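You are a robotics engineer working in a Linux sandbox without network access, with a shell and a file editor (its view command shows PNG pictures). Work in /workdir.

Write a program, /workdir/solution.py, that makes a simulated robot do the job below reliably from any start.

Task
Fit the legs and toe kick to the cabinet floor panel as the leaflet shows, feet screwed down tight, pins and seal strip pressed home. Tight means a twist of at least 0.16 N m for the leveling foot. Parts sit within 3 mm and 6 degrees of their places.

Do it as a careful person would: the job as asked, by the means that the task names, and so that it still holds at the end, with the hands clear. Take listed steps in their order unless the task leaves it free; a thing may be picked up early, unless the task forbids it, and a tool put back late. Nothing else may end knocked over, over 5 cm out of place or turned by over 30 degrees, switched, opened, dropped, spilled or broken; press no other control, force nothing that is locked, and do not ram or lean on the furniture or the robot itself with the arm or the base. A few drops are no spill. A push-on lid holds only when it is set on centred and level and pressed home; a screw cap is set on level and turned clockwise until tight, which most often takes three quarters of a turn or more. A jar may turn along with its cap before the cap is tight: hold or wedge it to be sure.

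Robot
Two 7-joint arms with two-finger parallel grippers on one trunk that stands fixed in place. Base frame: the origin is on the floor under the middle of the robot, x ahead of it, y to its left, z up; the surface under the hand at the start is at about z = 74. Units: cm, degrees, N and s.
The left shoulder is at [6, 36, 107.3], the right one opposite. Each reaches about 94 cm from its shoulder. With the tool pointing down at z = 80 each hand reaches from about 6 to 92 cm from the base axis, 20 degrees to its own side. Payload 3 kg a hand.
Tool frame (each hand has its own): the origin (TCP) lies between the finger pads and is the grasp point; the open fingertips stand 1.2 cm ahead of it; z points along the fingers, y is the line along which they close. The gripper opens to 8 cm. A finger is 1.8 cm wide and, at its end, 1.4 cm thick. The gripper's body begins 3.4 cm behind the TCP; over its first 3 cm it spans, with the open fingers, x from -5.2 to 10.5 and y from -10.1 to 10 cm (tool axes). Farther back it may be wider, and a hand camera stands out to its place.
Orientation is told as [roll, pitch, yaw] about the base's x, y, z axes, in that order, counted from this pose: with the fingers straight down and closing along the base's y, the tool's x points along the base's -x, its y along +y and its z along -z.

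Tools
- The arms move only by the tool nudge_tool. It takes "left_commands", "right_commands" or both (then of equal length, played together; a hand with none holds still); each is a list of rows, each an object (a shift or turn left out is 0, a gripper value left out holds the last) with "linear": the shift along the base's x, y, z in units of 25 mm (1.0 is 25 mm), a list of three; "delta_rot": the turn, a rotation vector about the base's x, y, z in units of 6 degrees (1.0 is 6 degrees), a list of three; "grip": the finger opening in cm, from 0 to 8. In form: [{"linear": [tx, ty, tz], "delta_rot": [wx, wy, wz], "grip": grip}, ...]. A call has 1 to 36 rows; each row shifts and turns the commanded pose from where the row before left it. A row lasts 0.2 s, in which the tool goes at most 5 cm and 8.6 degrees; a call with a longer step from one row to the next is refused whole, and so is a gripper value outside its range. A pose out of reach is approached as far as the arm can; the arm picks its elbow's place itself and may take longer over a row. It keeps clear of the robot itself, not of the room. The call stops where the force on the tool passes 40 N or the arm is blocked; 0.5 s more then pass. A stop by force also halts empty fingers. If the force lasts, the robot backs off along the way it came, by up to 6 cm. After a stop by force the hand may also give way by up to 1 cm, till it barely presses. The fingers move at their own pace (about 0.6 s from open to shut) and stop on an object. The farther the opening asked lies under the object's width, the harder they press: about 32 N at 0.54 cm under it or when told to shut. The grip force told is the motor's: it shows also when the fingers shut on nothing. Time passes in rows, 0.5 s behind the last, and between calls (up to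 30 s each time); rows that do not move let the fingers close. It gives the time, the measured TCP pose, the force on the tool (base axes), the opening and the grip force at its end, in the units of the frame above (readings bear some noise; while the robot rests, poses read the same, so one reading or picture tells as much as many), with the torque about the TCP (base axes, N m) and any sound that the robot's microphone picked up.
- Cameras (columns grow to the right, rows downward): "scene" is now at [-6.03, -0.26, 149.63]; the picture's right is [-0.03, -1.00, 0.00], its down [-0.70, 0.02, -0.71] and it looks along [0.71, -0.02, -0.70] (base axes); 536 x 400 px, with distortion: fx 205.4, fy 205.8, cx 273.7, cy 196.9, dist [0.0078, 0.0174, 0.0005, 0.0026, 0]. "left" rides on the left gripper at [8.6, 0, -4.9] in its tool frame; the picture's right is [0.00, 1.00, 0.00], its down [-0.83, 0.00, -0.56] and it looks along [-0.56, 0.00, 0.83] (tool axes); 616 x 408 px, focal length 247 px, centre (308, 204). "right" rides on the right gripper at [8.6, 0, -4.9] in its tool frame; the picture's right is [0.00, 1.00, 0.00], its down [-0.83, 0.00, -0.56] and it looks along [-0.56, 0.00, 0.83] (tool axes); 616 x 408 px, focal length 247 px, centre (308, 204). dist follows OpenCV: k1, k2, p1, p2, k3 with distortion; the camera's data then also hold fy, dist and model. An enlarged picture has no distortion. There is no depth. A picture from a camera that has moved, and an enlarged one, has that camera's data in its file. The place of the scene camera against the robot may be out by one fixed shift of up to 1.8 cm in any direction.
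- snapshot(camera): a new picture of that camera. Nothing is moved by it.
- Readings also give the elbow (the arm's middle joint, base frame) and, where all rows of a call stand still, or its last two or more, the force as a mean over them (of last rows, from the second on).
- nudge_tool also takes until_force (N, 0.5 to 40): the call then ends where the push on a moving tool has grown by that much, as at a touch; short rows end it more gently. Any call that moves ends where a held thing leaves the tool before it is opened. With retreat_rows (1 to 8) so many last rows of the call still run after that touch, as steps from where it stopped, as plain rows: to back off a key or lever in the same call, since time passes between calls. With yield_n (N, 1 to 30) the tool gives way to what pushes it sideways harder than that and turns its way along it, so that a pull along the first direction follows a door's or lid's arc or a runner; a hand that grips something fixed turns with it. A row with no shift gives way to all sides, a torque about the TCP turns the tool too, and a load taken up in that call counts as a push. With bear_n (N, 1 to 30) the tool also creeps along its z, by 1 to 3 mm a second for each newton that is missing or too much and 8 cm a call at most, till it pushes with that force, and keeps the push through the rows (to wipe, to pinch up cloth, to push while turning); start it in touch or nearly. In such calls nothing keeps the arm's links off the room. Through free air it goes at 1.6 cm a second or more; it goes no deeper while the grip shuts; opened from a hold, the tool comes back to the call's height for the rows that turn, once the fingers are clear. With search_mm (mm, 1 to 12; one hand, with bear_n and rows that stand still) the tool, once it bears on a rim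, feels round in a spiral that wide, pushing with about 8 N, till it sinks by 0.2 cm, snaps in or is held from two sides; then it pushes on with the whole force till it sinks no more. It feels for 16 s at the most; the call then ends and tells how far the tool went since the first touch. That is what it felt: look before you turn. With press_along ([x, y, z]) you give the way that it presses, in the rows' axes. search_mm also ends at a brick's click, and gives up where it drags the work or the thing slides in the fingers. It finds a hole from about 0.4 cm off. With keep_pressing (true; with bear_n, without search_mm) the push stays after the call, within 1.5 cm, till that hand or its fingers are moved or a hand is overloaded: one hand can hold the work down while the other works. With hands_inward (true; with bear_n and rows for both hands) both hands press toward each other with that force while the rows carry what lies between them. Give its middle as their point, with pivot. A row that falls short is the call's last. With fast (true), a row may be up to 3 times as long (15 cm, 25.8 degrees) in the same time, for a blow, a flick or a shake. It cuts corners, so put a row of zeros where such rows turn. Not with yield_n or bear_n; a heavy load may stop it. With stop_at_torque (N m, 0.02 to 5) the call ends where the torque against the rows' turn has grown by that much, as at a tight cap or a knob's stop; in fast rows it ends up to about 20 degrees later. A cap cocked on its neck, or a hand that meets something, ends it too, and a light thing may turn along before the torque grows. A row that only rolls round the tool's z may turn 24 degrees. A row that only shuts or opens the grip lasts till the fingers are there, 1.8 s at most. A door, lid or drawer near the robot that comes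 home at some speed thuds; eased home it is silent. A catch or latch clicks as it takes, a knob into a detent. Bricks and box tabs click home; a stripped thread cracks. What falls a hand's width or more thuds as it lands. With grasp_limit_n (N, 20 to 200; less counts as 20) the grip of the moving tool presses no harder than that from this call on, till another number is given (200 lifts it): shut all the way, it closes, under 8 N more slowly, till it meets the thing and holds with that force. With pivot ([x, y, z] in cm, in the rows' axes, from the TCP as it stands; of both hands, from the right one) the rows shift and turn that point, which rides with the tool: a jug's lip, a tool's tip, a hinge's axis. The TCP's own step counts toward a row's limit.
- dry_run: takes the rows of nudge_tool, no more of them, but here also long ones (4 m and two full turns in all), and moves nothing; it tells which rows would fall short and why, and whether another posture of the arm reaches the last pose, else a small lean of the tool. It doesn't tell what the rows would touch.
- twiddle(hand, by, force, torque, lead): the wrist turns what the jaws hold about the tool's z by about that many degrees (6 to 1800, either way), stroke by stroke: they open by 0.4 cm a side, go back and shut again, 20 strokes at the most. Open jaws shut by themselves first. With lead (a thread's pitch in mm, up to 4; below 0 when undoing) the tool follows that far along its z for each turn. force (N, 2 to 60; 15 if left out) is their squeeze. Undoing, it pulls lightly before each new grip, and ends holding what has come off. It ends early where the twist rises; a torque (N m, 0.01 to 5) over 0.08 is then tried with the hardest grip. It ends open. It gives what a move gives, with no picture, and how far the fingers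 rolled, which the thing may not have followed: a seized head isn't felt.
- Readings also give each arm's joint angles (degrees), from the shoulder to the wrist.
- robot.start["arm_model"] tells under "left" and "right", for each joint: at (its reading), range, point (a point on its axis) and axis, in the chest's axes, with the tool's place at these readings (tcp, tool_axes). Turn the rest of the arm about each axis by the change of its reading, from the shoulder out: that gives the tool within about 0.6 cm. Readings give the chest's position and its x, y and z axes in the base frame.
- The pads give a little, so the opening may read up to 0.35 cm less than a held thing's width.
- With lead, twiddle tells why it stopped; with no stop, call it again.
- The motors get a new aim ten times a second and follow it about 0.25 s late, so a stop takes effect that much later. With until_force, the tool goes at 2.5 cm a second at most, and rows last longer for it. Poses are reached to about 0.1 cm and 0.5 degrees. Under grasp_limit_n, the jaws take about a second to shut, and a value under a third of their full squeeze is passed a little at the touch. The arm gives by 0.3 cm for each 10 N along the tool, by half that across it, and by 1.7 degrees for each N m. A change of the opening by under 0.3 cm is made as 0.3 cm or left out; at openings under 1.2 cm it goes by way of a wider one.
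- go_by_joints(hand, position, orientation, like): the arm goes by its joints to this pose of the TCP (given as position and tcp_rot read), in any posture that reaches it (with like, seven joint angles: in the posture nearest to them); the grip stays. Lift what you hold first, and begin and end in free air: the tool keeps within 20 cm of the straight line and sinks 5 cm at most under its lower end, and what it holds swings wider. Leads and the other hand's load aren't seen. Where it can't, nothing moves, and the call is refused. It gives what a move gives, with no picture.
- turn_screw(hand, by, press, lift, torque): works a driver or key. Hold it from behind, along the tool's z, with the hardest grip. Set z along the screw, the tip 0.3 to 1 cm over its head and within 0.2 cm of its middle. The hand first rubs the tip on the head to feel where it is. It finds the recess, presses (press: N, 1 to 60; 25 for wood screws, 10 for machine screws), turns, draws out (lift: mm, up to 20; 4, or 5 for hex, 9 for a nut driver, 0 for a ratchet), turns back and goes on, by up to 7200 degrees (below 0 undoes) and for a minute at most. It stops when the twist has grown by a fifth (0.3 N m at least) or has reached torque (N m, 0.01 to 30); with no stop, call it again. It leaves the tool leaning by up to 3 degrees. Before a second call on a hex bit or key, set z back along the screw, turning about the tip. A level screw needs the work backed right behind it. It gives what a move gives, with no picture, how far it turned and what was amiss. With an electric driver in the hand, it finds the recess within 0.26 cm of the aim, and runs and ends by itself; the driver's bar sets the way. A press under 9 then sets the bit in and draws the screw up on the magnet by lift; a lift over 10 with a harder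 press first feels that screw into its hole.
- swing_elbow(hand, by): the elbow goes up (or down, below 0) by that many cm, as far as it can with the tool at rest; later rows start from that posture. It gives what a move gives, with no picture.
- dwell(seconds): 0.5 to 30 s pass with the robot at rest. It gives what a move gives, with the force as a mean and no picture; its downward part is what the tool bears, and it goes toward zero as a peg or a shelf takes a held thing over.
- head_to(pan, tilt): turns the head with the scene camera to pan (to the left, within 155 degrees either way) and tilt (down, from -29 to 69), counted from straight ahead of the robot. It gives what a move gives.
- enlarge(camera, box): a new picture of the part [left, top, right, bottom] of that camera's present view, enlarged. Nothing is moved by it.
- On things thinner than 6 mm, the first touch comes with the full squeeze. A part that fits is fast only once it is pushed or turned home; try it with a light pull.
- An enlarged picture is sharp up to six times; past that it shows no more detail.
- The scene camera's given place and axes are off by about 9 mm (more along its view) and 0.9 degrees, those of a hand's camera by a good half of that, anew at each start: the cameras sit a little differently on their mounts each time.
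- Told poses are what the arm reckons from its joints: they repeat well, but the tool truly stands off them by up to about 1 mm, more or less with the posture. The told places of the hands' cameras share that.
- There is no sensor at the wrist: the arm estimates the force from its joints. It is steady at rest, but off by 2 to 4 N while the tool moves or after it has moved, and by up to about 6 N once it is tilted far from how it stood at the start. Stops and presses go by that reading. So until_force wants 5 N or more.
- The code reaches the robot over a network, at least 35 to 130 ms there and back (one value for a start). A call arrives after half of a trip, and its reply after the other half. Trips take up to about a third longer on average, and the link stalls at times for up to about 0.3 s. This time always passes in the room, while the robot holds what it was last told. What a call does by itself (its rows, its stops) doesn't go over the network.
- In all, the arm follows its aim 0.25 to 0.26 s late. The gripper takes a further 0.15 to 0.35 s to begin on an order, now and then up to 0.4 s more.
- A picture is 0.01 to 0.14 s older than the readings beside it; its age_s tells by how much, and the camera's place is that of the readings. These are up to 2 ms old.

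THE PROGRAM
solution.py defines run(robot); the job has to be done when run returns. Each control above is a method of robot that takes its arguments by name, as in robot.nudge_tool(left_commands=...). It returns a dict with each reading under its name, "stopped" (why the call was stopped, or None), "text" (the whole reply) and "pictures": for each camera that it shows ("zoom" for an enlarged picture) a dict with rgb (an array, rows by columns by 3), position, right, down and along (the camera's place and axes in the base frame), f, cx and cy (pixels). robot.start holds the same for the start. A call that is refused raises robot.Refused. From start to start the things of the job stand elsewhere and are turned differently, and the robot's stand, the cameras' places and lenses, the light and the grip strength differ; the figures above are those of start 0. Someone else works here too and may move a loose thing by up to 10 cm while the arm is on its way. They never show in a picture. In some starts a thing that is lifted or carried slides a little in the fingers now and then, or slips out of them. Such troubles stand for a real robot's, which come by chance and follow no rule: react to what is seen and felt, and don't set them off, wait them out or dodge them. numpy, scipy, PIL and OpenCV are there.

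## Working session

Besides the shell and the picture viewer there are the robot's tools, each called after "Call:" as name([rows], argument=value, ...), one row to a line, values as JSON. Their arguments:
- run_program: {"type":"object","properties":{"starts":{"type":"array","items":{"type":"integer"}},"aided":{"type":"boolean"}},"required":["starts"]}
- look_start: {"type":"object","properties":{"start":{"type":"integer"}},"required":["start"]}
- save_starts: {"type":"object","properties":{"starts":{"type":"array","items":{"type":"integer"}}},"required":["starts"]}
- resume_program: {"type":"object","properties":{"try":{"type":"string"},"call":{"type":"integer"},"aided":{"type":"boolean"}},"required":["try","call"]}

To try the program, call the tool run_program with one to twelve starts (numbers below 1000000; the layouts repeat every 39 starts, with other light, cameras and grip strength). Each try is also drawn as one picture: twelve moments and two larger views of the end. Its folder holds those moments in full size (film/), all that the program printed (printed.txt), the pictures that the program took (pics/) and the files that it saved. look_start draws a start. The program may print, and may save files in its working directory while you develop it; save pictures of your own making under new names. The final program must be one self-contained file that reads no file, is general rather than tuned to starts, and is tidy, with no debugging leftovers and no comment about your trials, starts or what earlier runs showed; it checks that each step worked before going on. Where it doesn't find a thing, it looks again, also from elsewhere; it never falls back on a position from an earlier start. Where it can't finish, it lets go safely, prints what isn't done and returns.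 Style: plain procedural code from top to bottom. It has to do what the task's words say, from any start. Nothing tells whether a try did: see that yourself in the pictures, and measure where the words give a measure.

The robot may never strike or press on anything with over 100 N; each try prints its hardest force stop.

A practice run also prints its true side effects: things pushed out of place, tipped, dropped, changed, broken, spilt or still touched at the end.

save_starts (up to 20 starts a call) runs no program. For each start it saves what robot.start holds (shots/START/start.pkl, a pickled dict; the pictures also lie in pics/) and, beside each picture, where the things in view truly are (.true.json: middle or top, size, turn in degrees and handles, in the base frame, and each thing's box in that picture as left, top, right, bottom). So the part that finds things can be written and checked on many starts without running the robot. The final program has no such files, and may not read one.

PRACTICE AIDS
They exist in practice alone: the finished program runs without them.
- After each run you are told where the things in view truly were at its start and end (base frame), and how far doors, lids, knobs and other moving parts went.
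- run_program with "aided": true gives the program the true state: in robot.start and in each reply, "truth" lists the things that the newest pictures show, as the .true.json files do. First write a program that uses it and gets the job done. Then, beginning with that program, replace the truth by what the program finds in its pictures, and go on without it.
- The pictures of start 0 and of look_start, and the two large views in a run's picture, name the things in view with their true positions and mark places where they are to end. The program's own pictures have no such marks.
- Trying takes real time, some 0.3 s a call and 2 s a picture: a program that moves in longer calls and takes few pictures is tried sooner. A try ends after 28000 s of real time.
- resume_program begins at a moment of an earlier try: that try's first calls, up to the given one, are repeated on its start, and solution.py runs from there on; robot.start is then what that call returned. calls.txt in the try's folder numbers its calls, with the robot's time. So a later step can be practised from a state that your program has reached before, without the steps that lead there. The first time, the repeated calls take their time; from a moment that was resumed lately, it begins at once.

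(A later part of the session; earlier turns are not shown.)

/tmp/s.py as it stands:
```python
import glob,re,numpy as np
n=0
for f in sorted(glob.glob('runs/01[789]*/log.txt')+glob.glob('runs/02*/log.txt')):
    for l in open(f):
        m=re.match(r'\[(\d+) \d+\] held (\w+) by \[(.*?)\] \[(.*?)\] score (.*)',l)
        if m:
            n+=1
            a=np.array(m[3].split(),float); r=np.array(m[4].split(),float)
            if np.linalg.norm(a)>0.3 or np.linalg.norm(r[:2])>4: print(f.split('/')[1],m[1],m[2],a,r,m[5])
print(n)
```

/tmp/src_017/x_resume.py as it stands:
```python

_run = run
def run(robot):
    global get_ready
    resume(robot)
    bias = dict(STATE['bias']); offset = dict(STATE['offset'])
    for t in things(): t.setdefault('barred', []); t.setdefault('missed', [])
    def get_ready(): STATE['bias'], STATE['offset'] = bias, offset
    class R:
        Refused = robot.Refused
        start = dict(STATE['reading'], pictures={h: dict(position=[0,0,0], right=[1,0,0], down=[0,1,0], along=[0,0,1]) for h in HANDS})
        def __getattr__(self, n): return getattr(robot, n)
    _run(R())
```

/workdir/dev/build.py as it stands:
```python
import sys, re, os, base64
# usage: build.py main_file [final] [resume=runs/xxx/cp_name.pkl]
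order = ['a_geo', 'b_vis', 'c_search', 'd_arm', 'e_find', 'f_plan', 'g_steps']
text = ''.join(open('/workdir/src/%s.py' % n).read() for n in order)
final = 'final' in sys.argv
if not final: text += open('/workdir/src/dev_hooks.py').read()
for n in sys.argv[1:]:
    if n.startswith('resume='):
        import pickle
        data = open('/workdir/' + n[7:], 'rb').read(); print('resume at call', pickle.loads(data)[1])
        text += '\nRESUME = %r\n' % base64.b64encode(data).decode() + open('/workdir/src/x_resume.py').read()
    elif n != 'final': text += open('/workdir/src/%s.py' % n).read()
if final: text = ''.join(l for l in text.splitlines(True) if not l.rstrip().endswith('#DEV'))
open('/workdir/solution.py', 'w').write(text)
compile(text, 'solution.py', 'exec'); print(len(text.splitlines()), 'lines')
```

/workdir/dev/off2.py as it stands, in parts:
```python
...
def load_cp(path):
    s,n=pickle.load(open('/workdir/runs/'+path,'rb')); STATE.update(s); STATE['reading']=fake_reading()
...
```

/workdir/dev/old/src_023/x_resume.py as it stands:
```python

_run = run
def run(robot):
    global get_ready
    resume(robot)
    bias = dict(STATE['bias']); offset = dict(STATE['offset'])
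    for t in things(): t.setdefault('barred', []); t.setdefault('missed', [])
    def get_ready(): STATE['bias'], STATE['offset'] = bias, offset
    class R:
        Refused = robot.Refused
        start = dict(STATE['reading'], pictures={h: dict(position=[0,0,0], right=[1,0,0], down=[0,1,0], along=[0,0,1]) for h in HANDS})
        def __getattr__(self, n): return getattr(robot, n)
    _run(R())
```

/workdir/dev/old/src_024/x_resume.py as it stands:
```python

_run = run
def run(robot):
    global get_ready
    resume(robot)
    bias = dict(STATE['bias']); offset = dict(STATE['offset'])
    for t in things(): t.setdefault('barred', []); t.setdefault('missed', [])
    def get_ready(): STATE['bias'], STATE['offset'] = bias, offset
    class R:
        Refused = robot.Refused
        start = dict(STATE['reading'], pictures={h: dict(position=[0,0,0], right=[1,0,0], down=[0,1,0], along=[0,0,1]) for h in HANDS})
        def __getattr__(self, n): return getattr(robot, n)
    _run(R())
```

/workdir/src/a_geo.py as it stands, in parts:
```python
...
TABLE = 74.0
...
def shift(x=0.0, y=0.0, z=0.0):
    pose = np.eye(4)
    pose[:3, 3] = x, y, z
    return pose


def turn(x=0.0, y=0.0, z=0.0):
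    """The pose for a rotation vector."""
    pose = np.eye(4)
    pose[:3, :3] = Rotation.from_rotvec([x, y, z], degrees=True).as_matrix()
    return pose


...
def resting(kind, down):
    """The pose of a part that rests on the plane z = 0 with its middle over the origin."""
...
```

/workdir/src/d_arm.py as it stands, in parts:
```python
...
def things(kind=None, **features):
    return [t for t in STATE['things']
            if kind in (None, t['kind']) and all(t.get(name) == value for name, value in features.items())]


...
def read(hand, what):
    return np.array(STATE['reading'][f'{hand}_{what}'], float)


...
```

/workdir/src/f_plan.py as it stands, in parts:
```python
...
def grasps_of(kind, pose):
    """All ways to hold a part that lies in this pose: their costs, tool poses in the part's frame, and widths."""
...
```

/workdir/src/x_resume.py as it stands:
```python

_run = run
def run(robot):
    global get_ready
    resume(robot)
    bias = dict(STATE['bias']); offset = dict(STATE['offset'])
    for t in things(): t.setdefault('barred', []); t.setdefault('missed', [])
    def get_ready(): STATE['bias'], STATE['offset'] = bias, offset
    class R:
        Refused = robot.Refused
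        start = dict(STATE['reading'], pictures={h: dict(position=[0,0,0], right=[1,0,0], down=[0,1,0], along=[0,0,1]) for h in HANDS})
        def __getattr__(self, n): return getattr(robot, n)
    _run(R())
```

```bash
cd /workdir; python3 dev/build.py h_main final; awk 'length>120' solution.py | wc -l; sed -n 58,420p solution.py
```

```text
1880 lines
0
def lean_of(pose):
    return np.degrees(np.arccos(np.clip(pose[2, 2], -1, 1)))


def level_pose(pose):
    return shift(*pose[:3, 3]) @ turn(z=heading(pose[:3, 0]))


def unit(vectors):
    return vectors / (norm(vectors, axis=-1, keepdims=True) + 1e-12)


# ---------------------------------------------------------------- models of the parts

def circle(radius, x=0.0, y=0.0, start=0.0, end=360.0, count=32):
    a = np.radians(np.linspace(start, end, count, endpoint=end - start < 360))
    return np.c_[x + radius * np.cos(a), y + radius * np.sin(a)]


def rectangle(x0, x1, y0, y1):
    return np.array([[x0, y0], [x1, y0], [x1, y1], [x0, y1]], float)


def planes_of(points):
    return np.unique(ConvexHull(points).equations.round(6), axis=0)


def along_sides(outline, spacing):
    """Points along a polygon, with the side's direction and the length that each stands for."""
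    rows = []
    for a, b in zip(outline, np.roll(outline, -1, 0)):
        count = max(1, round(norm(b - a) / spacing))
        rows += [[*(a + (b - a) * (k + 0.5) / count), *unit(b - a), norm(b - a) / count] for k in range(count)]
    return np.array(rows)


def prism(outline, low, high, spacing, pose=np.eye(4)):
    """Corners and edges of a prism.

    Each edge row holds a point, its tangent, the normals of the two faces that meet there,
    the length it stands for, and 1 where the edge is sharp (0 on a curved wall).
    """
    edges = [[x, y, z, tx, ty, 0, ty, -tx, 0, 0, 0, facing, length, 1]
             for x, y, tx, ty, length in along_sides(outline, spacing) for z, facing in ((low, -1), (high, 1))]
    sides = unit(np.roll(outline, -1, 0) - outline)
    count = max(1, round((high - low) / spacing))
    for p, a, b in zip(outline, np.roll(sides, 1, 0), sides):
        for z in low + (high - low) * (np.arange(count) + 0.5) / count:
            edges.append([*p, z, 0, 0, 1, a[1], -a[0], 0, b[1], -b[0], 0, (high - low) / count, a @ b < 0.7])
    edges = np.array(edges, float)
    edges[:, :12] = edges[:, :12] @ np.kron(np.eye(4), pose[:3, :3].T)
    return apply(pose, [[*p, z] for p in outline for z in (low, high)]), edges


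def build(colour, prisms, rims=(), spacing=0.25):
    """A model made of prisms (outline, bottom, top, turn) and rims on level faces (outline, height, facing, weight)."""
    pieces, edges = zip(*(prism(*numbers[:3], spacing, *numbers[3:]) for numbers in prisms))
    edges = list(np.vstack(edges))
    for outline, z, facing, weight in rims:
        for x, y, tx, ty, length in along_sides(outline, spacing):
            edges.append([x, y, z, tx, ty, 0, 0, 0, facing, 0, 0, facing, length * weight, 1])
    edges, corners = np.array(edges, float), np.vstack(pieces)
    skin = edges[np.unique((edges[:, :3] / 0.45).round(), axis=0, return_index=True)[1], :3]
    middle = (corners.min(0) + corners.max(0)) / 2
    return dict(colour=colour, edges=edges, pieces=list(pieces), solids=[planes_of(p) for p in pieces], skin=skin,
                corners=corners, middle=middle, radius=norm(corners - middle, axis=1).max())


BIG_HOLES = [(x, y) for x in (-9.7, 7.3) for y in (11.2, -11.2)]
TAB = 3.6
SMALL_HOLES = [(x, y - TAB * np.sign(y)) for x, y in BIG_HOLES]
FLANGE = np.vstack([circle(1.3, -1.08, 1.08, 90, 180, 6), circle(1.3, -1.08, -1.08, 180, 270, 6),
                    [[1.7, -2.38], [2.2, -2.25]], circle(1.0, 3.68, -0.5, -63, 0, 5),
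                    circle(1.0, 3.68, 0.5, 0, 63, 5), [[2.2, 2.25], [1.7, 2.38]]])
PANEL = rectangle(-14, 14, -15.25, 15.25)
CHANNEL = np.array([[-1.05, 0], [-0.81, 0], [-0.81, 0.9], [0.81, 0.9], [0.81, 0], [1.05, 0], [1.05, 1.2], [-1.05, 1.2]])
TONGUE = np.array([[-1, 0], [1, 0], [1, 3.05], [0.72, 3.4], [-0.72, 3.4], [-1, 3.05]])

MODELS = {
    'panel': build('white', [(PANEL, -1.8, 0)], spacing=0.8),
    'socket': build('black', [(circle(0.73, count=20), -1.1, 0), (FLANGE, 0, 0.5), (circle(2.095), 0.5, 2.2)],
                    [(rectangle(-1.225, 1.225, -1.225, 1.225), 2.2, 1, 1.5), (circle(0.42, TAB, count=16), 0.5, 1, 2),
                     (circle(0.42, TAB, count=16), 0, -1, 2)]),
    'pin': build('red', [(circle(0.22, count=16), -1.78, -1.58), (circle(0.396, count=20), -1.58, 0.06),
                         (circle(0.76), 0.06, 1.17)], spacing=0.15),
    'leg': build('black', [(rectangle(-1.16, 1.16, -1.16, 1.16), 0.05, 1.8), (circle(1.6), 1.8, 7.17)],
                 [(circle(1.05), 7.2, 1, 1.5)], 0.2),
    'clip': build('yellow', [(circle(2.15), 0, 1.2), (rectangle(1.9, 3.0, -1, 1), 0, 1.2),
                             (TONGUE, 3.0, 3.3, turn(y=90) @ turn(z=90))],
                  [(circle(1.65), 1.2, 1, 1), (circle(1.65), 0, -1, 1)]),
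    'foot': build('grey', [(circle(1.0, count=24), -2.0, 0), (circle(2.315), 0, 1.4)]),
    'board': build('wood', [(rectangle(-0.8, 0.8, -15.25, 15.25), 0, 8.3)]
                   + [(rectangle(-1.6, -0.8, y - 1.5, y + 1.5), 3.55, 4.95) for y in (11.2, -11.2)], spacing=0.5),
    'seal': build('rubber', [(CHANNEL, -15.25, 15.25, turn(x=90))], spacing=0.5),
    'socket tray': build('wood', [(rectangle(-10.5, 10.5, -10.75, 10.75), 0, 2.6)], spacing=0.8),
    'foot tray': build('wood', [(rectangle(-7.25, 7.25, -6.7, 6.7), 0, 2.6)], spacing=0.8),
    'rest': build('wood', [(rectangle(-2.7, 2.7, -11, 11), 0, 0.6)]
                  + [(rectangle(x, x + 0.7, y - 1.3, y + 1.3), 0.6, 1.9) for x in (-1.6, 0.9) for y in (-7.2, 7.2)]),
    'leaflet': build('white', [(np.array([[0, 0], [19.2, 0], [14.85, 25.7]]), -21, 21)], spacing=0.8),
}

# The panel's sides are not white, so its top face alone counts, with the holes and the tape on it.
MODELS['panel']['edges'] = build('white', [(PANEL, -0.01, 0)], [(circle(0.75, *p), 0, 1, 4) for p in BIG_HOLES]
                                 + [(circle(0.41, *p, count=16), 0, 1, 4) for p in SMALL_HOLES]
                                 + [(np.array([[12.8, -15.0], [12.8, 15.0]]), 0, 1, 0.5)], 0.8)['edges']

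# Only their ends tell where the long parts lie lengthwise, so the edges there count fourfold.
LONG = ('board', 'seal')
for name in LONG:
    MODELS[name]['edges'] = np.repeat(MODELS[name]['edges'], 1 + 3 * (abs(MODELS[name]['edges'][:, 1]) > 15.2), 0)

# The turn about its own axis after which a part looks the same (0: it is round).
SYMMETRY = dict(panel=360, socket=360, pin=0, leg=90, clip=360, foot=0, board=360, seal=180)

# The directions, in a part's own frame, that can point down when it lies at rest; upright comes first.
DOWNS = {
    'panel': [(0, 0, -1)],
    'socket': [(0, 0, -1), (0.27, 0, -0.96), (0, 0.55, -0.84), (0, -0.55, -0.84), (-0.55, 0, -0.84),
               (0, 0.98, 0.19), (0, -0.98, 0.19), (-0.98, 0, 0.19), (0, 0, 1)],
    'pin': [(0, 0, -1), (1, 0, 0), (0, 0, 1)],
    'leg': [(0, 0, -1), (1, 0, 0), (0, 0, 1)],
    'clip': [(0, 0, -1), (1, 0, 0), (0.35, 0.94, 0), (0.35, -0.94, 0), (-0.39, 0, 0.92)],
    'foot': [(0, 0, -1), (0.82, 0, -0.57), (1, 0, 0), (0, 0, 1)],
    'board': [(0, 0, -1), (1, 0, 0), (-0.98, 0, -0.2)],
    'seal': [(0, 0, -1), (1, 0, 0), (0, 0, 1)],
}

# The leans at which a part may be set down on its way to upright; from some of them it topples further.
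LEANS = dict(socket=(0, 30, 50, 100), pin=(90, 120), leg=(0, 90, 120), clip=(0, 25, 56, 90), foot=(0, 55, 75, 90),
             board=())


def resting(kind, down):
    """The pose of a part that rests on the plane z = 0 with its middle over the origin."""
    down = unit(np.array(down, float))
    axis = np.cross(down, -UP)
    pose = turn(*(unit(axis) if norm(axis) > 1e-6 else np.eye(3)[0]) * np.degrees(np.arccos(-down[2])))
    x, y, _ = apply(pose, MODELS[kind]['middle'])
    return shift(-x, -y, -apply(pose, MODELS[kind]['corners'])[:, 2].min()) @ pose


def yaws_of(kind, pose, step):
    """The turns about the vertical that give a part in this pose a different look."""
    period = SYMMETRY[kind] if abs(pose[2, 2]) > 0.99 else 360
    return np.arange(0, max(period, 1), step)


# ---------------------------------------------------------------- pictures

def make_view(picture, camera, cast, fingers):
    """A picture with its camera's pose, its colours relative to white, and the fingers that hide things in it."""
    rgb = (picture['rgb'] / cast).astype(np.float32)
    soft = cv2.GaussianBlur(rgb, (0, 0), 0.7)
    white = np.clip(np.percentile(soft.mean(2), 95), 0.9, 1.5)
    total = soft.sum(2) + 0.12 * white
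    return dict(rgb=rgb / white, light=soft.mean(2) / white, red=(soft[..., 0] - soft[..., 1]) / total,
                yellow=(soft[..., 1] - soft[..., 2]) / total, camera=camera, f=picture['f'],
                centre=np.array([picture['cx'], picture['cy']]) - 0.5, fingers=fingers,
                blockers=[planes_of(corners) for corners in fingers], cache={})


def project(view, points):
    d = (points - view['camera'][:3, 3]) @ view['camera'][:3, :3]
    return view['centre'] + view['f'] * d[..., :2] / np.maximum(d[..., 2:], 0.5)


def onto_plane(view, pixels, z):
    rays = np.c_[(pixels - view['centre']) / view['f'], np.ones(len(pixels))] @ view['camera'][:3, :3].T
    return view['camera'][:3, 3] + rays * (z - view['camera'][2, 3]) / np.minimum(rays[:, 2:], -1e-3)


def in_picture(view, pixels, border=3):
    height, width = view['light'].shape
    return ((pixels > border) & (pixels < [width - 1 - border, height - 1 - border])).all(-1)


def sample(image, pixels):
    return map_coordinates(image, [pixels[..., 1], pixels[..., 0]], order=1, mode='nearest')


def colour_map(view, colour):
    """How well each pixel agrees with a colour, from 0 to 1."""
    if colour not in view['cache']:
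        light, red, yellow = view['light'], view['red'], view['yellow']
        plain = expit((0.045 - abs(red)) / 0.008) * expit((0.055 - abs(yellow)) / 0.01)
        view['cache'][colour] = {
            'black': lambda: plain * expit((0.5 - light) / 0.04),
            'rubber': lambda: plain * expit((0.8 - light) / 0.05),
            'grey': lambda: plain * expit((light - 0.2) / 0.03) * expit((0.9 - light) / 0.04),
            'white': lambda: plain * expit((light - 0.45) / 0.05),
            'red': lambda: expit((red - 0.17) / 0.025),
            'yellow': lambda: expit((yellow - 0.19) / 0.02) * expit((0.22 - red) / 0.02),
            'wood': lambda: expit((red - 0.025) / 0.008) * expit((yellow - 0.03) / 0.01),
        }[colour]()
    return view['cache'][colour]


def hidden(points, eye, solids):
    """Which points lie in or behind one of the convex solids, seen from the eye."""
    result = np.zeros(len(points), bool)
    for planes in solids:
        height = points @ planes[:, :3].T + planes[:, 3] + 0.02
        rate = (eye - points) @ planes[:, :3].T
        crossing = -height / np.where(abs(rate) < 1e-9, 1e-9, rate)
        enter = np.where(rate < 0, crossing, 0).max(1)
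        leave = np.where(rate >= 0, crossing, 1).min(1)
        result |= np.maximum(enter, 0) < np.minimum(leave, 1)
    return result


def placed_solids(solids, pose):
    return [planes @ inv(pose) for planes in solids]


def in_the_way(model, pose, eye, blockers):
    """The solids of those blockers (middle, radius, solids) that lie near the line of sight to a model."""
    sight = apply(pose, model['middle']) - eye
    return [planes for middle, radius, solids in blockers for planes in solids
            if norm(eye + sight * np.clip((middle - eye) @ sight / (sight @ sight), 0, 1) - middle)
            < radius + model['radius']]


def contour(model, pose, view, blockers=()):
    """The model's edges that show in a view: points, pixels, normals, weights, and which are its outline."""
    edges = model['edges']
    eye = apply(inv(pose), view['camera'][:3, 3])
    sight = unit(eye - edges[:, :3])
    first, second = (sight * edges[:, 6:9]).sum(1), (sight * edges[:, 9:12]).sum(1)
    rim = (first > 0) != (second > 0)
    keep = np.flatnonzero(rim | ((np.minimum(first, second) > 0.2) & (edges[:, 13] > 0)))
    keep = keep[~hidden(edges[keep, :3], eye, model['solids'])]
    edges, rim = edges[keep], rim[keep]
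    points = apply(pose, edges[:, :3])
    pixels = project(view, points)
    tangent = (project(view, apply(pose, edges[:, :3] + 0.01 * edges[:, 3:6])) - pixels) / 0.01
    outward = project(view, apply(pose, edges[:, :3] + 0.01 * (edges[:, 6:9] + edges[:, 9:12]))) - pixels
    normal = unit(tangent[:, ::-1] * [1, -1])
    normal *= np.where((normal * outward).sum(1) < 0, -1, 1)[:, None]
    weight = np.minimum(norm(tangent, axis=1) * edges[:, 12] / 4, 1.0)
    keep = in_picture(view, pixels) & ((points - view['camera'][:3, 3]) @ view['camera'][:3, 2] > 2)
    keep[keep] = ~hidden(points[keep], view['camera'][:3, 3],
                         view['blockers'] + in_the_way(model, pose, view['camera'][:3, 3], blockers))
    return points[keep], pixels[keep], normal[keep], weight[keep], rim[keep]


# In pixels: the spacing of samples across an edge, an edge's scatter, and how far a whole outline may be swollen.
STEP, EDGE_NOISE, SWELL = 0.5, 0.4, 0.3
GAMMA = 2.2


def edge_profiles(view, colour, pixels, normal, rim, span):
    """Edge strength (0 to 1) at peaks along each normal, and each peak's exact offset in pixels."""
    offsets = STEP * np.arange(-span - 6, span + 7)
    lines = pixels[:, None] + offsets[:, None] * normal[:, None]
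    across = normal[:, None, ::-1] * [1, -1]
    values = np.stack([sum(sample(view['rgb'][..., c], lines + k * across) for k in (-1.2, 0, 1.2)) / 3
                       for c in range(3)], -1)
    slope = norm(gaussian_filter1d(values ** GAMMA, 1.5, axis=1, order=1), axis=2) / STEP / np.sqrt(3)
    shade = gaussian_filter1d((values ** GAMMA).mean(2), 1.5, axis=1) ** (1 / GAMMA) + 0.01
    level = (0.006 + 0.022 * shade) * GAMMA * shade ** (GAMMA - 1)
    a, b, c = slope[:, 5:-7], slope[:, 6:-6], slope[:, 7:-5]
    strength = ((b >= a) & (b > c)) * b ** 2 / (b ** 2 + level[:, 6:-6] ** 2)
    inside = sample(colour_map(view, colour), lines[:, 2:-10])
    strength *= np.where(rim[:, None], 0.25 + 0.75 * inside, 1.0)
    return strength, offsets[6:-6] + STEP * np.clip(0.5 * (a - c) / np.minimum(a - 2 * b + c, -1e-9), -0.5, 0.5)


def about(pivot, twist):
    """The motion for a shift and a turn about a point."""
    return shift(*(pivot + twist[:3])) @ turn(*twist[3:]) @ shift(*-pivot)


def measure_edges(group, motion, pivot, views, reach):
    """Edge profiles of the moved group in all views, with how each edge goes in the picture for a further twist."""
    parts = []
    for (kind, pose, blockers), view in product(group, views):
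        points, pixels, normal, weight, rim = contour(MODELS[kind], motion @ pose, view, blockers)
        pull = np.stack([((project(view, points + 0.01 * axis) - pixels) * normal).sum(1) / 0.01
                         for axis in np.eye(3)], 1)
        rates = np.c_[pull, np.radians(np.cross(points - apply(motion, pivot), pull))]
        parts.append((view, MODELS[kind]['colour'], pixels, normal, rim, weight, rates))
    rim, weight, rates = (np.concatenate([part[k] for part in parts]) for k in (4, 5, 6))
    span = int(np.clip(norm(rates * reach, axis=1).max(initial=0) + 3, 3, 40) / STEP)
    strength, offset = map(np.vstack, zip(*(edge_profiles(*part[:5], span) for part in parts)))
    return strength, offset, rates, weight * np.where(rim, 1.0, 0.6), rim, span


SCATTER = np.random.default_rng(0).normal(size=(1200, 6))


def fit_group(group, pivot, views, doubt, axes=np.eye(3)):
    """Fits things (kind, pose, blockers) that move as one to the edges in the views.

    doubt tells how far off they may be: three shifts and three turns about the pivot, along the given axes.
    Gives the motion that puts them right, and the share of their edges that were found.
    """
    frame = np.kron(np.eye(2), axes) * np.maximum(doubt, 1e-4)
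    strength, _, rates, weight, _, span = measure_edges(group, np.eye(4), pivot, views, 2.5 * norm(frame, axis=1))
    if weight.sum() < 4:
        return np.eye(4), 0.0
    rates = rates @ frame / STEP
    starts = np.arange(len(weight)) * (2 * span + 1)
    best = np.zeros(6)
    for scale in (1.0, 0.5, 0.25, 0.1):
        blur = max(1.2, 0.3 * scale * np.median(norm(rates, axis=1)))
        soft = gaussian_filter1d(maximum_filter1d(strength, 2 * int(blur) + 1, axis=1), blur / 2, axis=1)
        trials = np.vstack([best, best + scale * SCATTER])
        found = [soft.take(np.clip(batch @ rates.T + span + 0.5, 0, 2 * span).astype(int) + starts) @ weight
                 for batch in np.array_split(trials, 20)]
        best = trials[(np.concatenate(found) / weight.sum() - 0.004 * (trials ** 2).sum(1)).argmax()]
    for width in (1.5, 1.0, 0.7):
        strength, offset, rates, weight, rim, _ = measure_edges(group, about(pivot, frame @ best), pivot, views, 0)
        if weight.sum() < 4:
            return np.eye(4), 0.0
        rates, change = np.c_[rates @ frame, SWELL * rim], np.zeros(7)
        for _ in range(4):
            agree = strength * np.exp(-0.5 * ((offset - (rates @ change)[:, None]) / width) ** 2)
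            rows = np.arange(len(weight)), agree.argmax(1)
            trust = weight * agree[rows] / EDGE_NOISE ** 2
            change = np.linalg.solve(rates.T * trust @ rates + np.eye(7),
                                     rates.T * trust @ offset[rows] - np.r_[best, 0])
        best = best + change[:6]
    return about(pivot, frame @ best), weight @ agree[rows] / weight.sum()


def refit_group(group, pivot, views, doubt, starts, enough=1.0, axes=np.eye(3)):
    """Like fit_group; if the score is not enough, it also fits from other starts (a change and a doubt)."""
    motion, score = fit_group(group, pivot, views, doubt, axes)
    for change, doubt in starts if score < enough else []:
        moved = [(kind, change @ pose, blockers) for kind, pose, blockers in group]
        further, other = fit_group(moved, apply(change, pivot), views, doubt, axes)
        if other - 0.03 > score:
            motion, score = further @ change, other - 0.03
    return motion, score


def fit(kind, pose, views, doubt, blockers=(), centre=None):
    """Fits one thing, turning it about a point of its own (its middle if none is given); gives pose and score."""
    pivot = apply(pose, MODELS[kind]['middle'] if centre is None else centre)
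    motion, score = fit_group([(kind, pose, blockers)], pivot, views, doubt)
    return motion @ pose, score


def edge_weight(kind, pose, views, blockers):
    return sum(contour(MODELS[kind], pose, view, blockers)[3].sum() for view in views)


def most_telling(kind, fits, views, blockers, chance):
    """Of rival fits (pose, score), the one that explains the most edges beyond chance; the first is preferred."""
    explained = [(score - chance) * edge_weight(kind, pose, views, blockers) for pose, score in fits]
    explained[0] *= 1.03
    return fits[np.argmax(explained)]


def fit_closely(kind, pose, views, doubt, blockers=(), centre=None):
    """Like fit, but also tries the part slid along or spun round, and takes what explains the most edges."""
    first = fit(kind, pose, views, doubt, blockers, centre)
    if kind in LONG:
        changes = [shift(y=slide) for slide in np.arange(-12, 12.1, 0.75) if slide]
        doubt = [0.25, 0.25, 0.05, 0.2, 0.2, 0.3]
    else:
        changes = [turn(z=yaw) for yaw in range(8, SYMMETRY[kind], 8)]
    return most_telling(kind, [first] + [fit(kind, first[0] @ change, views, doubt, blockers, centre)
```

```bash
cd /workdir; cat src/c_search.py src/e_find.py src/f_plan.py | grep -v '#DEV'
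```

```text
def direction_maps(view, colour):
    """For 16 directions, how near each pixel is to an edge that leaves the colour that way, from 0 to 255."""
    if view['cache'].get('edge colour') != colour:
        soft = cv2.GaussianBlur(view['rgb'], (0, 0), 0.9)
        slopes = [cv2.Sobel(soft, cv2.CV_32F, *order) / 8 for order in ((1, 0), (0, 1))]
        level = 0.008 + 0.025 * soft.mean(2)
        covered = np.zeros(level.shape, np.uint8)
        for corners in view['fingers']:
            cv2.fillConvexPoly(covered, cv2.convexHull(project(view, corners).astype(np.int32)), 1)
        covered[[0, -1]] = covered[:, [0, -1]] = 1
        maps = []
        for c, s in circle(1, count=16):
            across, along = [((a * slopes[0] + b * slopes[1]) ** 2).mean(2) for a, b in ((c, s), (-s, c))]
            inside = cv2.warpAffine(colour_map(view, colour), np.array([[1, 0, 2 * c], [0, 1, 2 * s]]),
                                    level.shape[::-1])
            strength = cv2.dilate((inside * across / (across + 5 * along + level ** 2)).astype(np.float32),
                                  np.ones((3, 3)))
            maps.append((255 * np.where(covered, 0.3, strength)).astype(np.uint8))
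        view['cache'].update({'edge colour': colour, 'edges': np.array(maps)})
    return view['cache']['edges']


def at_pixels(image, pixels, *first):
    height, width = image.shape[-2:]
    pixels = np.rint(pixels).astype(int)
    return image[(*first, pixels[..., 1].clip(0, height - 1), pixels[..., 0].clip(0, width - 1))]


def guesses(kind, views, region, poses, count, heights=None):
    """Slides the part, in each of the poses, over a region (x0, x1, y0, y1); gives the likeliest places.

    With a map of heights, the poses are lifted onto it.
    """
    model = MODELS[kind]
    pitch = np.clip(0.12 * model['radius'], 0.25, 0.45)
    grid = np.mgrid[region[0]:region[1]:pitch, region[2]:region[3]:pitch, 0:1].reshape(3, -1).T
    if heights is not None:
        grid[:, 2] = heights[cells_of(grid)]
    near = [cv2.dilate(cv2.blur(colour_map(view, model['colour']), (4, 4)),
                       np.ones((25, 25) if kind == 'clip' else (5, 5))) for view in views]
    found, tiles = [], {}
    for pose in poses:
        middle = apply(pose, model['middle'])
        key = tuple(middle.round(1))
        if key not in tiles:
            votes = 0
            for view, image in zip(views, near):
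                pixels = project(view, grid + middle)
                votes += np.where(in_picture(view, pixels), np.where(at_pixels(image, pixels) > 0.5, 1, -1), 0)
            cells = grid[votes > 0]
            tile = (cells[:, :2] // 7) @ [1000, 1]
            tiles[key] = [cells[tile == t] for t in np.unique(tile)]
        for cells in tiles[key]:
            centre, score = cells.mean(0), 0
            for view in views:
                points, _, normal, weight, rim = contour(model, shift(*centre) @ pose, dict(view, blockers=[]))
                total = np.cumsum(weight * rim)
                if len(total) == 0 or total[-1] < 3:
                    score += np.full(len(cells), 0.3)
                    continue
                picks = np.searchsorted(total, total[-1] * (np.arange(40) + 0.5) / 40)
                bins = np.rint(np.arctan2(normal[picks, 1], normal[picks, 0]) * 8 / np.pi).astype(int) % 16
                pixels = project(view, points[picks] + (cells - centre)[:, None])
                score += at_pixels(direction_maps(view, model['colour']), pixels, bins).mean(1) / 255
            for _ in range(3):
                k = score.argmax()
                found.append((score[k] / len(views), shift(*cells[k]) @ pose))
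                score[norm(cells - cells[k], axis=1) < 2] = 0
    chosen = []
    for score, pose in sorted(found, key=lambda f: -f[0]):
        middle = apply(pose, model['middle'])
        rivals = [other for other in chosen if norm(apply(other, model['middle']) - middle) < 2]
        if score > 0.25 and len(chosen) < count and len(rivals) < 6:
            chosen.append(pose)
    return chosen


def right_way_round(pose, views, blockers):
    """The board's pose or its reverse, whichever has the grey brackets and not bare wood in their places."""
    brackets = np.array([(-1.6, y + k, 4.25) for y in (11.2, -11.2) for k in (-1, -0.5, 0.5, 1)])

    def greyness(trial):
        points, total = apply(trial, np.vstack([brackets, brackets * [0.5, 0.55, 1]])), 0
        for view in views:
            pixels, eye = project(view, points), view['camera'][:3, 3]
            shown = in_picture(view, pixels) & (unit(eye - points) @ trial[:3, 0] < -0.15)
            shown &= ~hidden(points, eye, view['blockers'] + in_the_way(MODELS['board'], trial, eye, blockers))
            tints = sample(view['red'] + view['yellow'], pixels)
            if shown[8:].any():
                total += (0.8 - tints[:8][shown[:8]] / max(np.median(tints[8:][shown[8:]]), 0.03)).clip(-0.3, 0.5).sum()
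        return total

    return max(pose, pose @ turn(z=180), key=greyness)


def add(kind, pose, state='loose'):
    STATE['things'].append(dict(kind=kind, pose=pose, home=pose, state=state, holds=kind, barred=[], missed=[]))
    return STATE['things'][-1]


def standing_poses(kind, level, yaws):
    return [shift(z=level) @ turn(z=yaw) @ resting(kind, (0, 0, -1)) for yaw in yaws]


def search_panel(view):
    poses = standing_poses('panel', TABLE, np.arange(-30, 31, 2.0))
    fits = [fit('panel', pose, [view], [0.5, 0.5, 0.6, 0.6, 0.6, 1])
            for pose in guesses('panel', [view], (52, 90, -18, 18), poses, 8)]
    return max(fits, key=lambda f: f[1], default=(None, 0.0))


def calibrate(hand):
    """Finds how the camera truly sits on the hand, from views of the panel at several turns of the wrist."""
    marks = np.array([[x, y, 0] for x, y in BIG_HOLES])
    for spot in ([60, 6], [68, 14], [54, -4]):
        travel(hand, posture([spot[0], spot[1] * SIDE[hand], 99], 0), 8)
        STATE['cast'].pop(hand, None)
        view = look(hand)
        panel, score = search_panel(view)
        if score < 0.5:
            continue
        seen = [(view['told'], apply(inv(view['camera']) @ panel, marks))]
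        values = np.r_[np.zeros(6), panel[:3, 3] - STATE['offset'][hand], heading(panel[:3, 0])]

        def misfit(v):
            mount, holes = shift(*v[:3]) @ turn(*v[3:6]), apply(shift(*v[6:9]) @ turn(z=v[9]), marks)
            return np.r_[np.ravel([apply(told @ mount, points) - holes for told, points in seen]), 0.05 * v[:6]]

        for yaw, pitch in ((45, 0), (0, -18), (-70, 0), (-95, 30), (-160, 28), (-160, 0)):
            aim = panel[:3, 3] + [-3, 2 * SIDE[hand], 0]
            travel(hand, viewpoint(hand, aim, yaw * SIDE[hand], pitch, 28))
            view = look(hand)
            pose, score = fit('panel', panel, [view], [0.5, 0.5, 0.4, 0.5, 0.5, 0.7])
            if score > 0.45:
                seen.append((view['told'], apply(inv(view['camera']) @ pose, marks)))
                values = least_squares(misfit, values, loss='soft_l1', f_scale=0.05).x
                STATE['mount'][hand] = shift(*values[:3]) @ turn(*values[3:6])
                panel = shift(*(values[6:9] + STATE['offset'][hand])) @ turn(z=values[9])
        errors = abs(misfit(values)[:-6]).reshape(len(seen), -1).mean(1)
        if (errors < 0.13).sum() >= 6:
            known = things('panel') or [add('panel', shift(z=TABLE + 1.8 - panel[2, 3]) @ panel, 'fixed')]
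            offset = known[0]['pose'][:3, 3] - values[6:9]
            STATE['offset'][hand] = offset if norm(offset[:2]) < 0.8 else offset * UP
            return
    raise RuntimeError('the panel was not found')


def blockers_for(*parts):
    """The other things that can hide these parts."""
    return solids_of([t for t in things() if t['state'] != 'lost' and not any(t is part for part in parts)])


def overlaps(kind, pose, standing):
    """Whether a part at this pose would take up room that another part has."""
    points = apply(pose, 0.8 * MODELS[kind]['skin'] + 0.2 * MODELS[kind]['middle'])
    return any(((planes[:, :3] @ points.T + planes[:, 3:]).max(0) < 0).mean() > 0.12
               for t in standing if t['kind'] in GRASPS and t['state'] != 'lost'
               for planes in placed_solids([planes_of(MODELS[t['kind']]['corners'])], t['pose']))


def discover(kind, views, region, poses, wanted, tilt=0.3):
    """Looks for parts of a kind that are not yet known, and adds up to so many of them."""
    doubt = [0.25, 0.25, 0.07 + 0.03 * tilt, tilt, tilt, max(min(15 / MODELS[kind]['radius'], 5), tilt)]
    trials = [pose for pose in guesses(kind, views, region, poses, 60) if not overlaps(kind, pose, things())]
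    found = []
    while trials and len(found) < wanted:
        blockers = blockers_for()
        fits = sorted((fit(kind, pose, views, doubt, blockers) for pose in trials[:14]), key=lambda f: -f[1])
        pose, score = max([fit(kind, pose, views, doubt, blockers) for pose, _ in fits[:3]] + fits[:1],
                          key=lambda f: f[1])
        if score < SURE or overlaps(kind, pose, things()):
            trials = trials[14:]
            continue
        pose = right_way_round(pose, views, blockers) if kind == 'board' else pose
        middle = apply(pose, MODELS[kind]['middle']) - apply(level_pose(pose), MODELS[kind]['middle'])
        found.append(add(kind, shift(*middle[:2], poses[0][2, 3] - pose[2, 3]) @ level_pose(pose)))
        trials = [pose for pose in trials if not overlaps(kind, pose, found)]
    return found


SURE = 0.4


def views_of(hand, point, turns, distance=31):
    views = []
    make_way(hand)
    for ahead, yaw, pitch in turns:
        pose = viewpoint(hand, point + [ahead, 0, 0], yaw * SIDE[hand], pitch, distance)
        travel(hand, pose, None if hand in STATE['held'] else 8)
        views.append(look(hand))
    return views


# For each hand: its kinds of part, how many, how high their lowest points stand, and their likely turns.
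STOCK = dict(left=[('socket', 4, 1.5, range(0, 360, 12)), ('pin', 4, 0.8, [0]), ('leg', 4, 0, range(0, 90, 15))],
             right=[('foot', 4, 0.6, [0]), ('clip', 2, 0, range(0, 360, 12)),
                    ('seal', 1, 0, np.arange(66, 115, 1.5)), ('board', 1, 0.6, np.arange(66, 115, 1.5))])


def survey(hand):
    """Finds the parts on one hand's side of the bench, and what they stand in; gives the views."""
    side, views = SIDE[hand], []
    for turns in ([(-8, 0, 0), (8, 0, 0), (0, -100, 10)], [(-4, 50, 0), (6, -150, 25)],
                  [(-8, -60, 0), (12, -30, -15)]):
        views += views_of(hand, np.array([74, 31 * side, TABLE + 2]), turns)
        for kind, count, height, yaws in STOCK[hand]:
            if len(things(kind)) < count:
                discover(kind, views[-3:], (48, 102, *sorted([8 * side, 52 * side])),
                         standing_poses(kind, TABLE + height, yaws), count - len(things(kind)))
        for view in views:
            view['cache'].clear()
        if all(len(things(kind)) == count for kind, count, _, _ in STOCK[hand]):
            return views
    for kind, count, _, _ in STOCK[hand]:
        if not things(kind):
            raise RuntimeError(f'no {kind} was found')
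        for _ in range(count - len(things(kind))):
            add(kind, shift(74, 31 * side, TABLE), 'lost')
    return views


def note_fixtures(views):
    """Adds the trays and the board's rest, which lie under their parts, and the leaflet on its stand."""
    sockets, feet = [np.array([t['pose'][:3, 3] for t in things(kind, state='loose')]) * [1, 1, 0]
                     for kind in ('socket', 'foot')]
    across = np.mean([t['pose'][:3, 1] for t in things('socket', state='loose')], 0)
    add('socket tray', shift(*sockets.mean(0)) @ turn(z=heading(across)) @ shift(2.8, -1.15, TABLE), 'fixed')
    spokes = feet - feet.mean(0)
    yaw = np.degrees(np.angle(-((spokes[:, 0] + 1j * spokes[:, 1]) ** 4).sum())) / 4
    add('foot tray', shift(*feet.mean(0)) @ turn(z=yaw) @ shift(z=TABLE), 'fixed')
    add('rest', things('board')[0]['pose'] @ shift(z=-0.6), 'fixed')
    poses = [shift(z=TABLE) @ turn(z=yaw) @ resting('leaflet', (0, -1, 0)) for yaw in np.arange(-20, 21, 2.0)]
    fits = [fit('leaflet', pose, views, [0.5, 0.5, 0.1, 0.1, 0.5, 1], blockers_for())
            for pose in guesses('leaflet', views, (92, 112, -25, 25), poses, 10)]
    if fits:
        add('leaflet', max(fits, key=lambda f: f[1])[0], 'fixed')


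# ---------------------------------------------------------------- choosing a grasp

def directions(*angles):
    return [turn(z=angle)[:3, 0] for angle in angles]


ANY, ENDS = directions(*range(0, 360, 15)), [UP, -UP]
RING = [direction for direction in ANY if abs(direction[1]) > 0.8]

# Where a part may be held: a point in it, its width there, the directions in which the fingers may close,
# and how far ahead of the tool's centre that point may lie. The best come first.
GRASPS = {
    'socket': [((0, 0, 1.6), 4.15, ANY, (0.4, 0.75, 0)), ((0, 0, 0.25), 4.76, directions(90, 270), (0, 0.5))],
    'pin': [((0, 0, 0.6), 1.5, ANY, (0.8, 0.95)), ((0, 0, 0.95), 1.5, ANY, (0.9, 0, 1.2)),
            ((0, 0, -0.3), 2.95, ENDS, (0.75, 0.95))],
    'leg': [((0, 0, 6.2), 3.2, ANY, (0, 0.6, 0.9)), ((0, 0, 4.6), 3.2, ANY, (0.2, 0.9)),
            ((0, 0, 2.9), 3.2, ANY, (0.2, 0.9)), ((0, 0, 0.9), 2.4, directions(0, 90, 180, 270), (0.4, 0.9)),
            ((0, 0, 3.6), 7.2, ENDS, (0.2, 0.7))],
    'clip': [((0, 0, 0.6), 4.3, RING, (0.85, 1.05, 0)), ((0.575, 0, 0.6), 5.45, directions(0, 180), (0.85, 1.05, 0)),
             ((3.15, 0, 2.4), 2.0, directions(90, 270), (0.3, 0.8)),
             *(((x, y, 0.6), 1.2, ENDS, (0.5,)) for x, y in circle(1.9, start=110, end=250, count=3))],
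    'foot': [((0, 0, 0.7), 4.75, ANY, (0.75, 1.0, 0)), ((0, 0, -1.0), 2.0, ANY, (0.4, 0.9)),
             ((0, 0, -0.3), 3.4, ENDS, (0.4,))],
    'board': [((0, 0, 7.2), 1.6, directions(0, 180), (0.2, 0.6, 0.9))],
    'seal': [((0, y, 0.6), 2.1, directions(0, 180), (0.85, 1.1, 1.35)) for y in (0, 3, -3)],
    'seal end': [((0, y, 0.6), width, closings, (0.85, 1.1)) for y in (9, -9, 12, -12)
                 for width, closings in ((2.1, directions(0, 180)), (1.2, ENDS))],
}
PITCHES = np.array([turn(y=pitch) for pitch in range(0, 360, 5)])
HOVER = 4.5


def grasps_of(kind, pose):
    """All ways to hold a part that lies in this pose: their costs, tool poses in the part's frame, and widths."""
    up, found = pose[2, :3], []
    levelling = turn(z=wrap(heading(up), 15) if abs(up[2]) < 0.99 else 0)
    for rank, (centre, width, closings, depths) in enumerate(GRASPS[kind]):
        offsets = [(0.2 * k + abs(aside), shift(aside, 0, -depth))
                   for k, depth in enumerate(depths) for aside in (0, 0.45, -0.45)]
        for closing in apply(levelling, closings) if len(closings) > 4 else closings:
            ahead = np.eye(3)[0] if closings is ENDS else -UP
            upright = shift(*centre)
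            upright[:3, :3] = np.c_[np.cross(closing, ahead), closing, ahead]
            turned = upright @ PITCHES
            found += [(0.4 * rank + cost, grasp @ offset, width)
                      for grasp in turned[slant(pose @ turned) < 9] for cost, offset in offsets]
    return [np.array(column) for column in zip(*found)]


def slant(poses):
    """What it costs that the tool leans and that its fingers do not close level; more than 9 will not do."""
    side, ahead = abs(poses[..., 2, 1]), -poses[..., 2, 2]
    lean = np.degrees(np.arccos(ahead.clip(-1, 1)))
    return lean / 50 + 0.08 * (lean > 3) + 2 * side + 99 * ((side > 0.58) | (lean > 56))


def hindrance(hand, poses, opening, room):
    """What it costs to come down to tool poses with the fingers this far open; more than 9 cannot be done."""
    cost = np.maximum(strain(hand, poses), strain(hand, shift(z=HOVER) @ poses))
    cost += 99 * (clearance(poses, np.vstack(HAND_BODY), room[1]) < 0.1)
    free = cost < 9
    cost[free] += [99, 0.4, 0.4] @ (hand_clearance(poses[free], (opening + 0 * cost)[free], room) < 0.1)
    return cost


def penalties(part, poses):
    """What it costs to try tool poses like those that have not worked with this part."""
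    return sum(cost * np.maximum(0, 1 - norm((poses - other) * [1, 1, 1, 0.15], axis=(1, 2)))
               for other, cost in part['barred'])


def shuts_freely(kind, grasps, widths):
    """Whether the fingers can shut to these widths without meeting another portion of the part."""
    points = apply_each(grasps, finger_points(widths + 0.3))
    return np.all([(points @ planes[:, :3].T + planes[:, 3]).max(-1).min(-1) > 0.06
                   for planes in MODELS[kind]['solids']], 0)


def in_batches(costs, size, best):
    """Yields the indices of costs, the lowest first, for as long as they can still beat the best move."""
    order = np.argsort(costs)
    for first in range(0, len(order), size):
        batch = order[first:first + size]
        if costs[batch[0]] >= best['cost'] - 0.02:
            return
        yield batch[costs[batch] < best['cost']]


def best_move(hand, part, pose, goals, room):
    """The cheapest grasp and goal (cost, pose) with which a part that lies in this pose can be taken and put there."""
    kind, best = part['kind'], dict(cost=9.0)
    extras, ends = (np.array(column) for column in zip(*goals))
    around = np.maximum(room, room_of([dict(kind=kind, pose=pose)], MARGINS[:1]))
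    costs, grasps, widths = grasps_of(part['holds'], pose)
    starts = pose @ grasps
    rolls = wrist_state(hand, starts)[1]
    costs += slant(starts) + penalties(part, starts) + abs(rolls - read(hand, 'joint angles')[6]) / 700
    attitudes = ends[np.unique(ends[:, 2, :3].round(2), axis=0, return_index=True)[1]]
    least = costs + strain(hand, starts) + np.min([slant(end @ grasps) for end in attitudes], 0)
    for batch in in_batches(least, 48, best):
        openings = np.minimum(widths[batch] + [[1.4], [0.8]], 8.0)
        ways = np.array([hindrance(hand, starts[batch], opening, around) for opening in openings]) + [[0], [0.5]]
        picks = costs[batch] + ways.min(0) + 99 * ~shuts_freely(kind, grasps[batch], widths[batch])
        tools = ends @ grasps[batch, None]
        totals = picks[:, None] + extras + slant(tools) + abs(wrist_state(hand, tools)[1] - rolls[batch, None]) / 500
        totals += 99 * (strain(hand, tools) > 9) + 3 * np.maximum(0, -tools[..., 2, 0] - 0.42)
        for pairs in in_batches(totals.ravel(), 64, best):
            rows, columns = np.unravel_index(pairs, totals.shape)
            full = totals[rows, columns] + hindrance(hand, tools[rows, columns], widths[batch[rows]] + 0.8, room)
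            row, index = rows[full.argmin()], columns[full.argmin()]
            if full.min() < best['cost']:
                best.update(cost=full.min(), hand=hand, grasp=grasps[batch[row]], width=widths[batch[row]],
                            opening=openings[ways[:, row].argmin(), row], goal=ends[index], index=index)
    return best if 'hand' in best else None
```

```bash
cd /workdir; cat > /tmp/t1.py <<'E'
exec(open('/workdir/dev/off2.py').read())
load_cp('025_start170/cp_sealNone_0.pkl')
seal=things('seal')[0]; board=things('board')[0]
for kind,down in (('seal',(1,0,0)),('seal',(0,0,1)),('board',(1,0,0)),('board',(-0.98,0,-0.2))):
    pose=shift(70,-28,TABLE)@turn(z=90)@resting(kind,down)
    print(kind,down,[len(x) for x in grasps_of(kind,pose)])
E
python3 /tmp/t1.py; cat src/x_seal.py; grep -h "choose seal\|TROUBLE\|found again seal" runs/022_*/log.txt | cut -c1-150 | head -20
```

```text
seal (1, 0, 0) []
seal (0, 0, 1) [1242, 1242, 1242]
board (1, 0, 0) []
board (-0.98, 0, -0.2) []


# practice harness: the seal is rolled over and has to be righted
import random
def run(robot):
    rng = random.Random(int(robot.start['pictures']['scene']['rgb'].sum()))
    STATE.update(robot=robot, reading=robot.start)
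    for hand in HANDS:
        STATE['bias'][hand] = (camera_of(robot.start['pictures'][hand]) @ inv(MOUNT))[:3, 3] - read(hand, 'position')
        STATE['offset'][hand] = np.zeros(3)
    get_ready()
    board, seal = things('board')[0], things('seal')[0]
    move = choose(board, [(0, panel()['pose'] @ shift(0, 0) @ turn(z=y)) for y in (0, 180)], ['right'])
    take(board, move); set_down('right', move['goal']); board['state'] = 'fixed'
    for round_ in range(3):
        try:
            seal['holds'] = 'seal'
            move = choose(seal, [(0, seal['pose'])], ['right']); take(seal, move)
            lean = rng.uniform(65, 95) if round_ else 70
            travel('right', shift(70, -30, 88) @ turn(z=rng.uniform(-10, 25)) @ DOWN)
            glide('right', shift(*tool('right')[:3, 3]) @ turn(x=lean) @ shift(*-tool('right')[:3, 3]) @ tool('right'))
            STATE['held'].pop('right'); seal.update(pose=tool('right') @ seal['grip'], state='lost')
            set_grip('right', 5); log('DROPPED', lean); glide('right', shift(z=8) @ tool('right'))
        except RuntimeError as e:
            log('TROUBLE setup', e); free_hands()
        for k in range(5):
            try:
                find_again(seal); checkpoint('seal%d_%d' % (round_, k))
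                if lean_of(seal['pose']) < 20 and (k or round_): break
                right_seal(seal, ['right', 'left'])
            except (RuntimeError, robot.Refused) as e:
                log('TROUBLE', e); free_hands()
        print(round_, k, desc(seal['pose']))
        if seal['state'] != 'loose' or lean_of(seal['pose']) > 20: break
    for hand in HANDS: succeeds(withdraw, hand)
[57 140] choose seal right cost 1.291 [ 76.  -28.2  76.    0.6   0.   -0.    0. ] [ 76.  -28.2  76.    0.6   0.   -0.    0. ] open 3.5 at [ 0.   -3.  
[73 169] found again seal [ 67.79 -25.6   75.46] yaw 91.6 lean 169.9 0.681 ('leveling foot', [61.4, -34.4, 76.3], -88.0, 0, [74.6, 78.0])
[83 220] found again seal [ 67.8  -25.62  75.45] yaw 91.6 lean 169.9 0.652 ('leveling foot', [61.4, -34.4, 76.3], -88.0, 0, [74.6, 78.0])
[93 271] found again seal [ 67.83 -25.6   75.5 ] yaw 91.6 lean 169.2 0.661 ('leveling foot', [61.4, -34.4, 76.3], -88.0, 0, [74.6, 78.0])
[103 326] found again seal [ 67.8  -25.6   75.53] yaw 91.6 lean 169.7 0.647 ('leveling foot', [61.4, -34.4, 76.3], -88.0, 0, [74.6, 78.0])
[103 326] choose seal right cost 4.699 [ 55.3 -26.   75.9   1.1  10.4  -5.1   0. ] [ 60.4 -28.4  75.7   0.6   0.1  -5.    0. ] open 2.9 at [  0.   -12
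[137 435] found again seal [ 73.32 -28.7   73.97] yaw 90.7 lean 1.7 0.801 ('floor seal strip', [73.2, -28.6, 74.6], -179.0, 0, [74.0, 75.3])
[137 435] choose seal right cost 1.704 [ 76.3 -28.6  75.7 180.7  -1.7  -0.    0. ] [ 76.3 -28.6  75.7 180.7  -1.7  -0.    0. ] open 3.5 at [ 0.  -3.  
[154 502] found again seal [ 73.09 -30.24  75.27] yaw 90.5 lean 178.2 0.674 ('floor seal strip', [72.9, -30.2, 74.6], 1.0, 180, [74.0, 75.3])
[154 502] choose seal right cost 2.798 [ 85.  -30.1  75.5   0.6  -1.8  -5.    0. ] [ 84.9 -28.1  75.4   0.6   0.1  -5.    0. ] open 2.9 at [ 0.   11.9
[187 607] found again seal [ 73.07 -28.29  73.98] yaw 90.3 lean 1.5 0.796 ('floor seal strip', [72.9, -28.2, 74.6], -180.0, 0, [74.0, 75.3])
[187 607] choose seal right cost 2.472 [ 76.1 -28.2  75.4   0.3  -1.5  -0.1   0. ] [ 76.1 -28.2  75.4   0.3  -1.5  -0.1   0. ] open 3.5 at [ 0.   -3. 
[203 664] found again seal [ 72.14 -16.82  73.91] yaw 89.8 lean 0.8 0.502 ('cabinet floor panel', [73.7, -0.7, 74.9], -84.0, 0, [74.0, 75.8])
[57 138] choose seal right cost 0.471 [ 72.8 -27.7  76.   -0.5   0.   -0.    0. ] [ 72.8 -27.7  76.   -0.5   0.   -0.    0. ] open 3.5 at [0.   0.   1
[73 167] found again seal [ 69.14 -30.87  75.28] yaw 87.7 lean 179.7 0.578 ('leveling foot', [58.1, -34.9, 76.3], -89.0, 0, [74.6, 78.0])
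[73 167] choose seal right cost 0.806 [ 77.7 -31.2  75.5  -2.3  -0.    0.3   0. ] [ 81.3 -27.7  75.5  -0.5  -0.   -0.    0. ] open 3.5 at [ 0.    8.55
[110 282] found again seal [ 78.44 -45.17  74.06] yaw 29.7 lean 0.6 0.72 ('toe kick clip', [88.8, -42.6, 75.7], -83.0, 0, [74.0, 77.4])
[110 282] choose seal right cost 0.042 [ 78.4 -45.2  75.5 -60.3   0.6   0.2  -0. ] [ 78.4 -45.2  75.5 -60.3   0.6   0.2  -0. ] open 3.5 at [0.   0.   
[126 342] found again seal [ 71.12 -28.58  75.21] yaw -85.2 lean 92.0 0.716 ('leveling foot', [66.6, -34.7, 76.3], -89.0, 0, [74.6, 78.0])
[126 342] choose seal right cost 1.309 [ 79.8 -26.2  76.   11.2  -2.   -0.2   0. ] [ 81.8 -27.7  75.9  -0.5   0.   -0.    0. ] open 2.6 at [-0.85 -9. 
```

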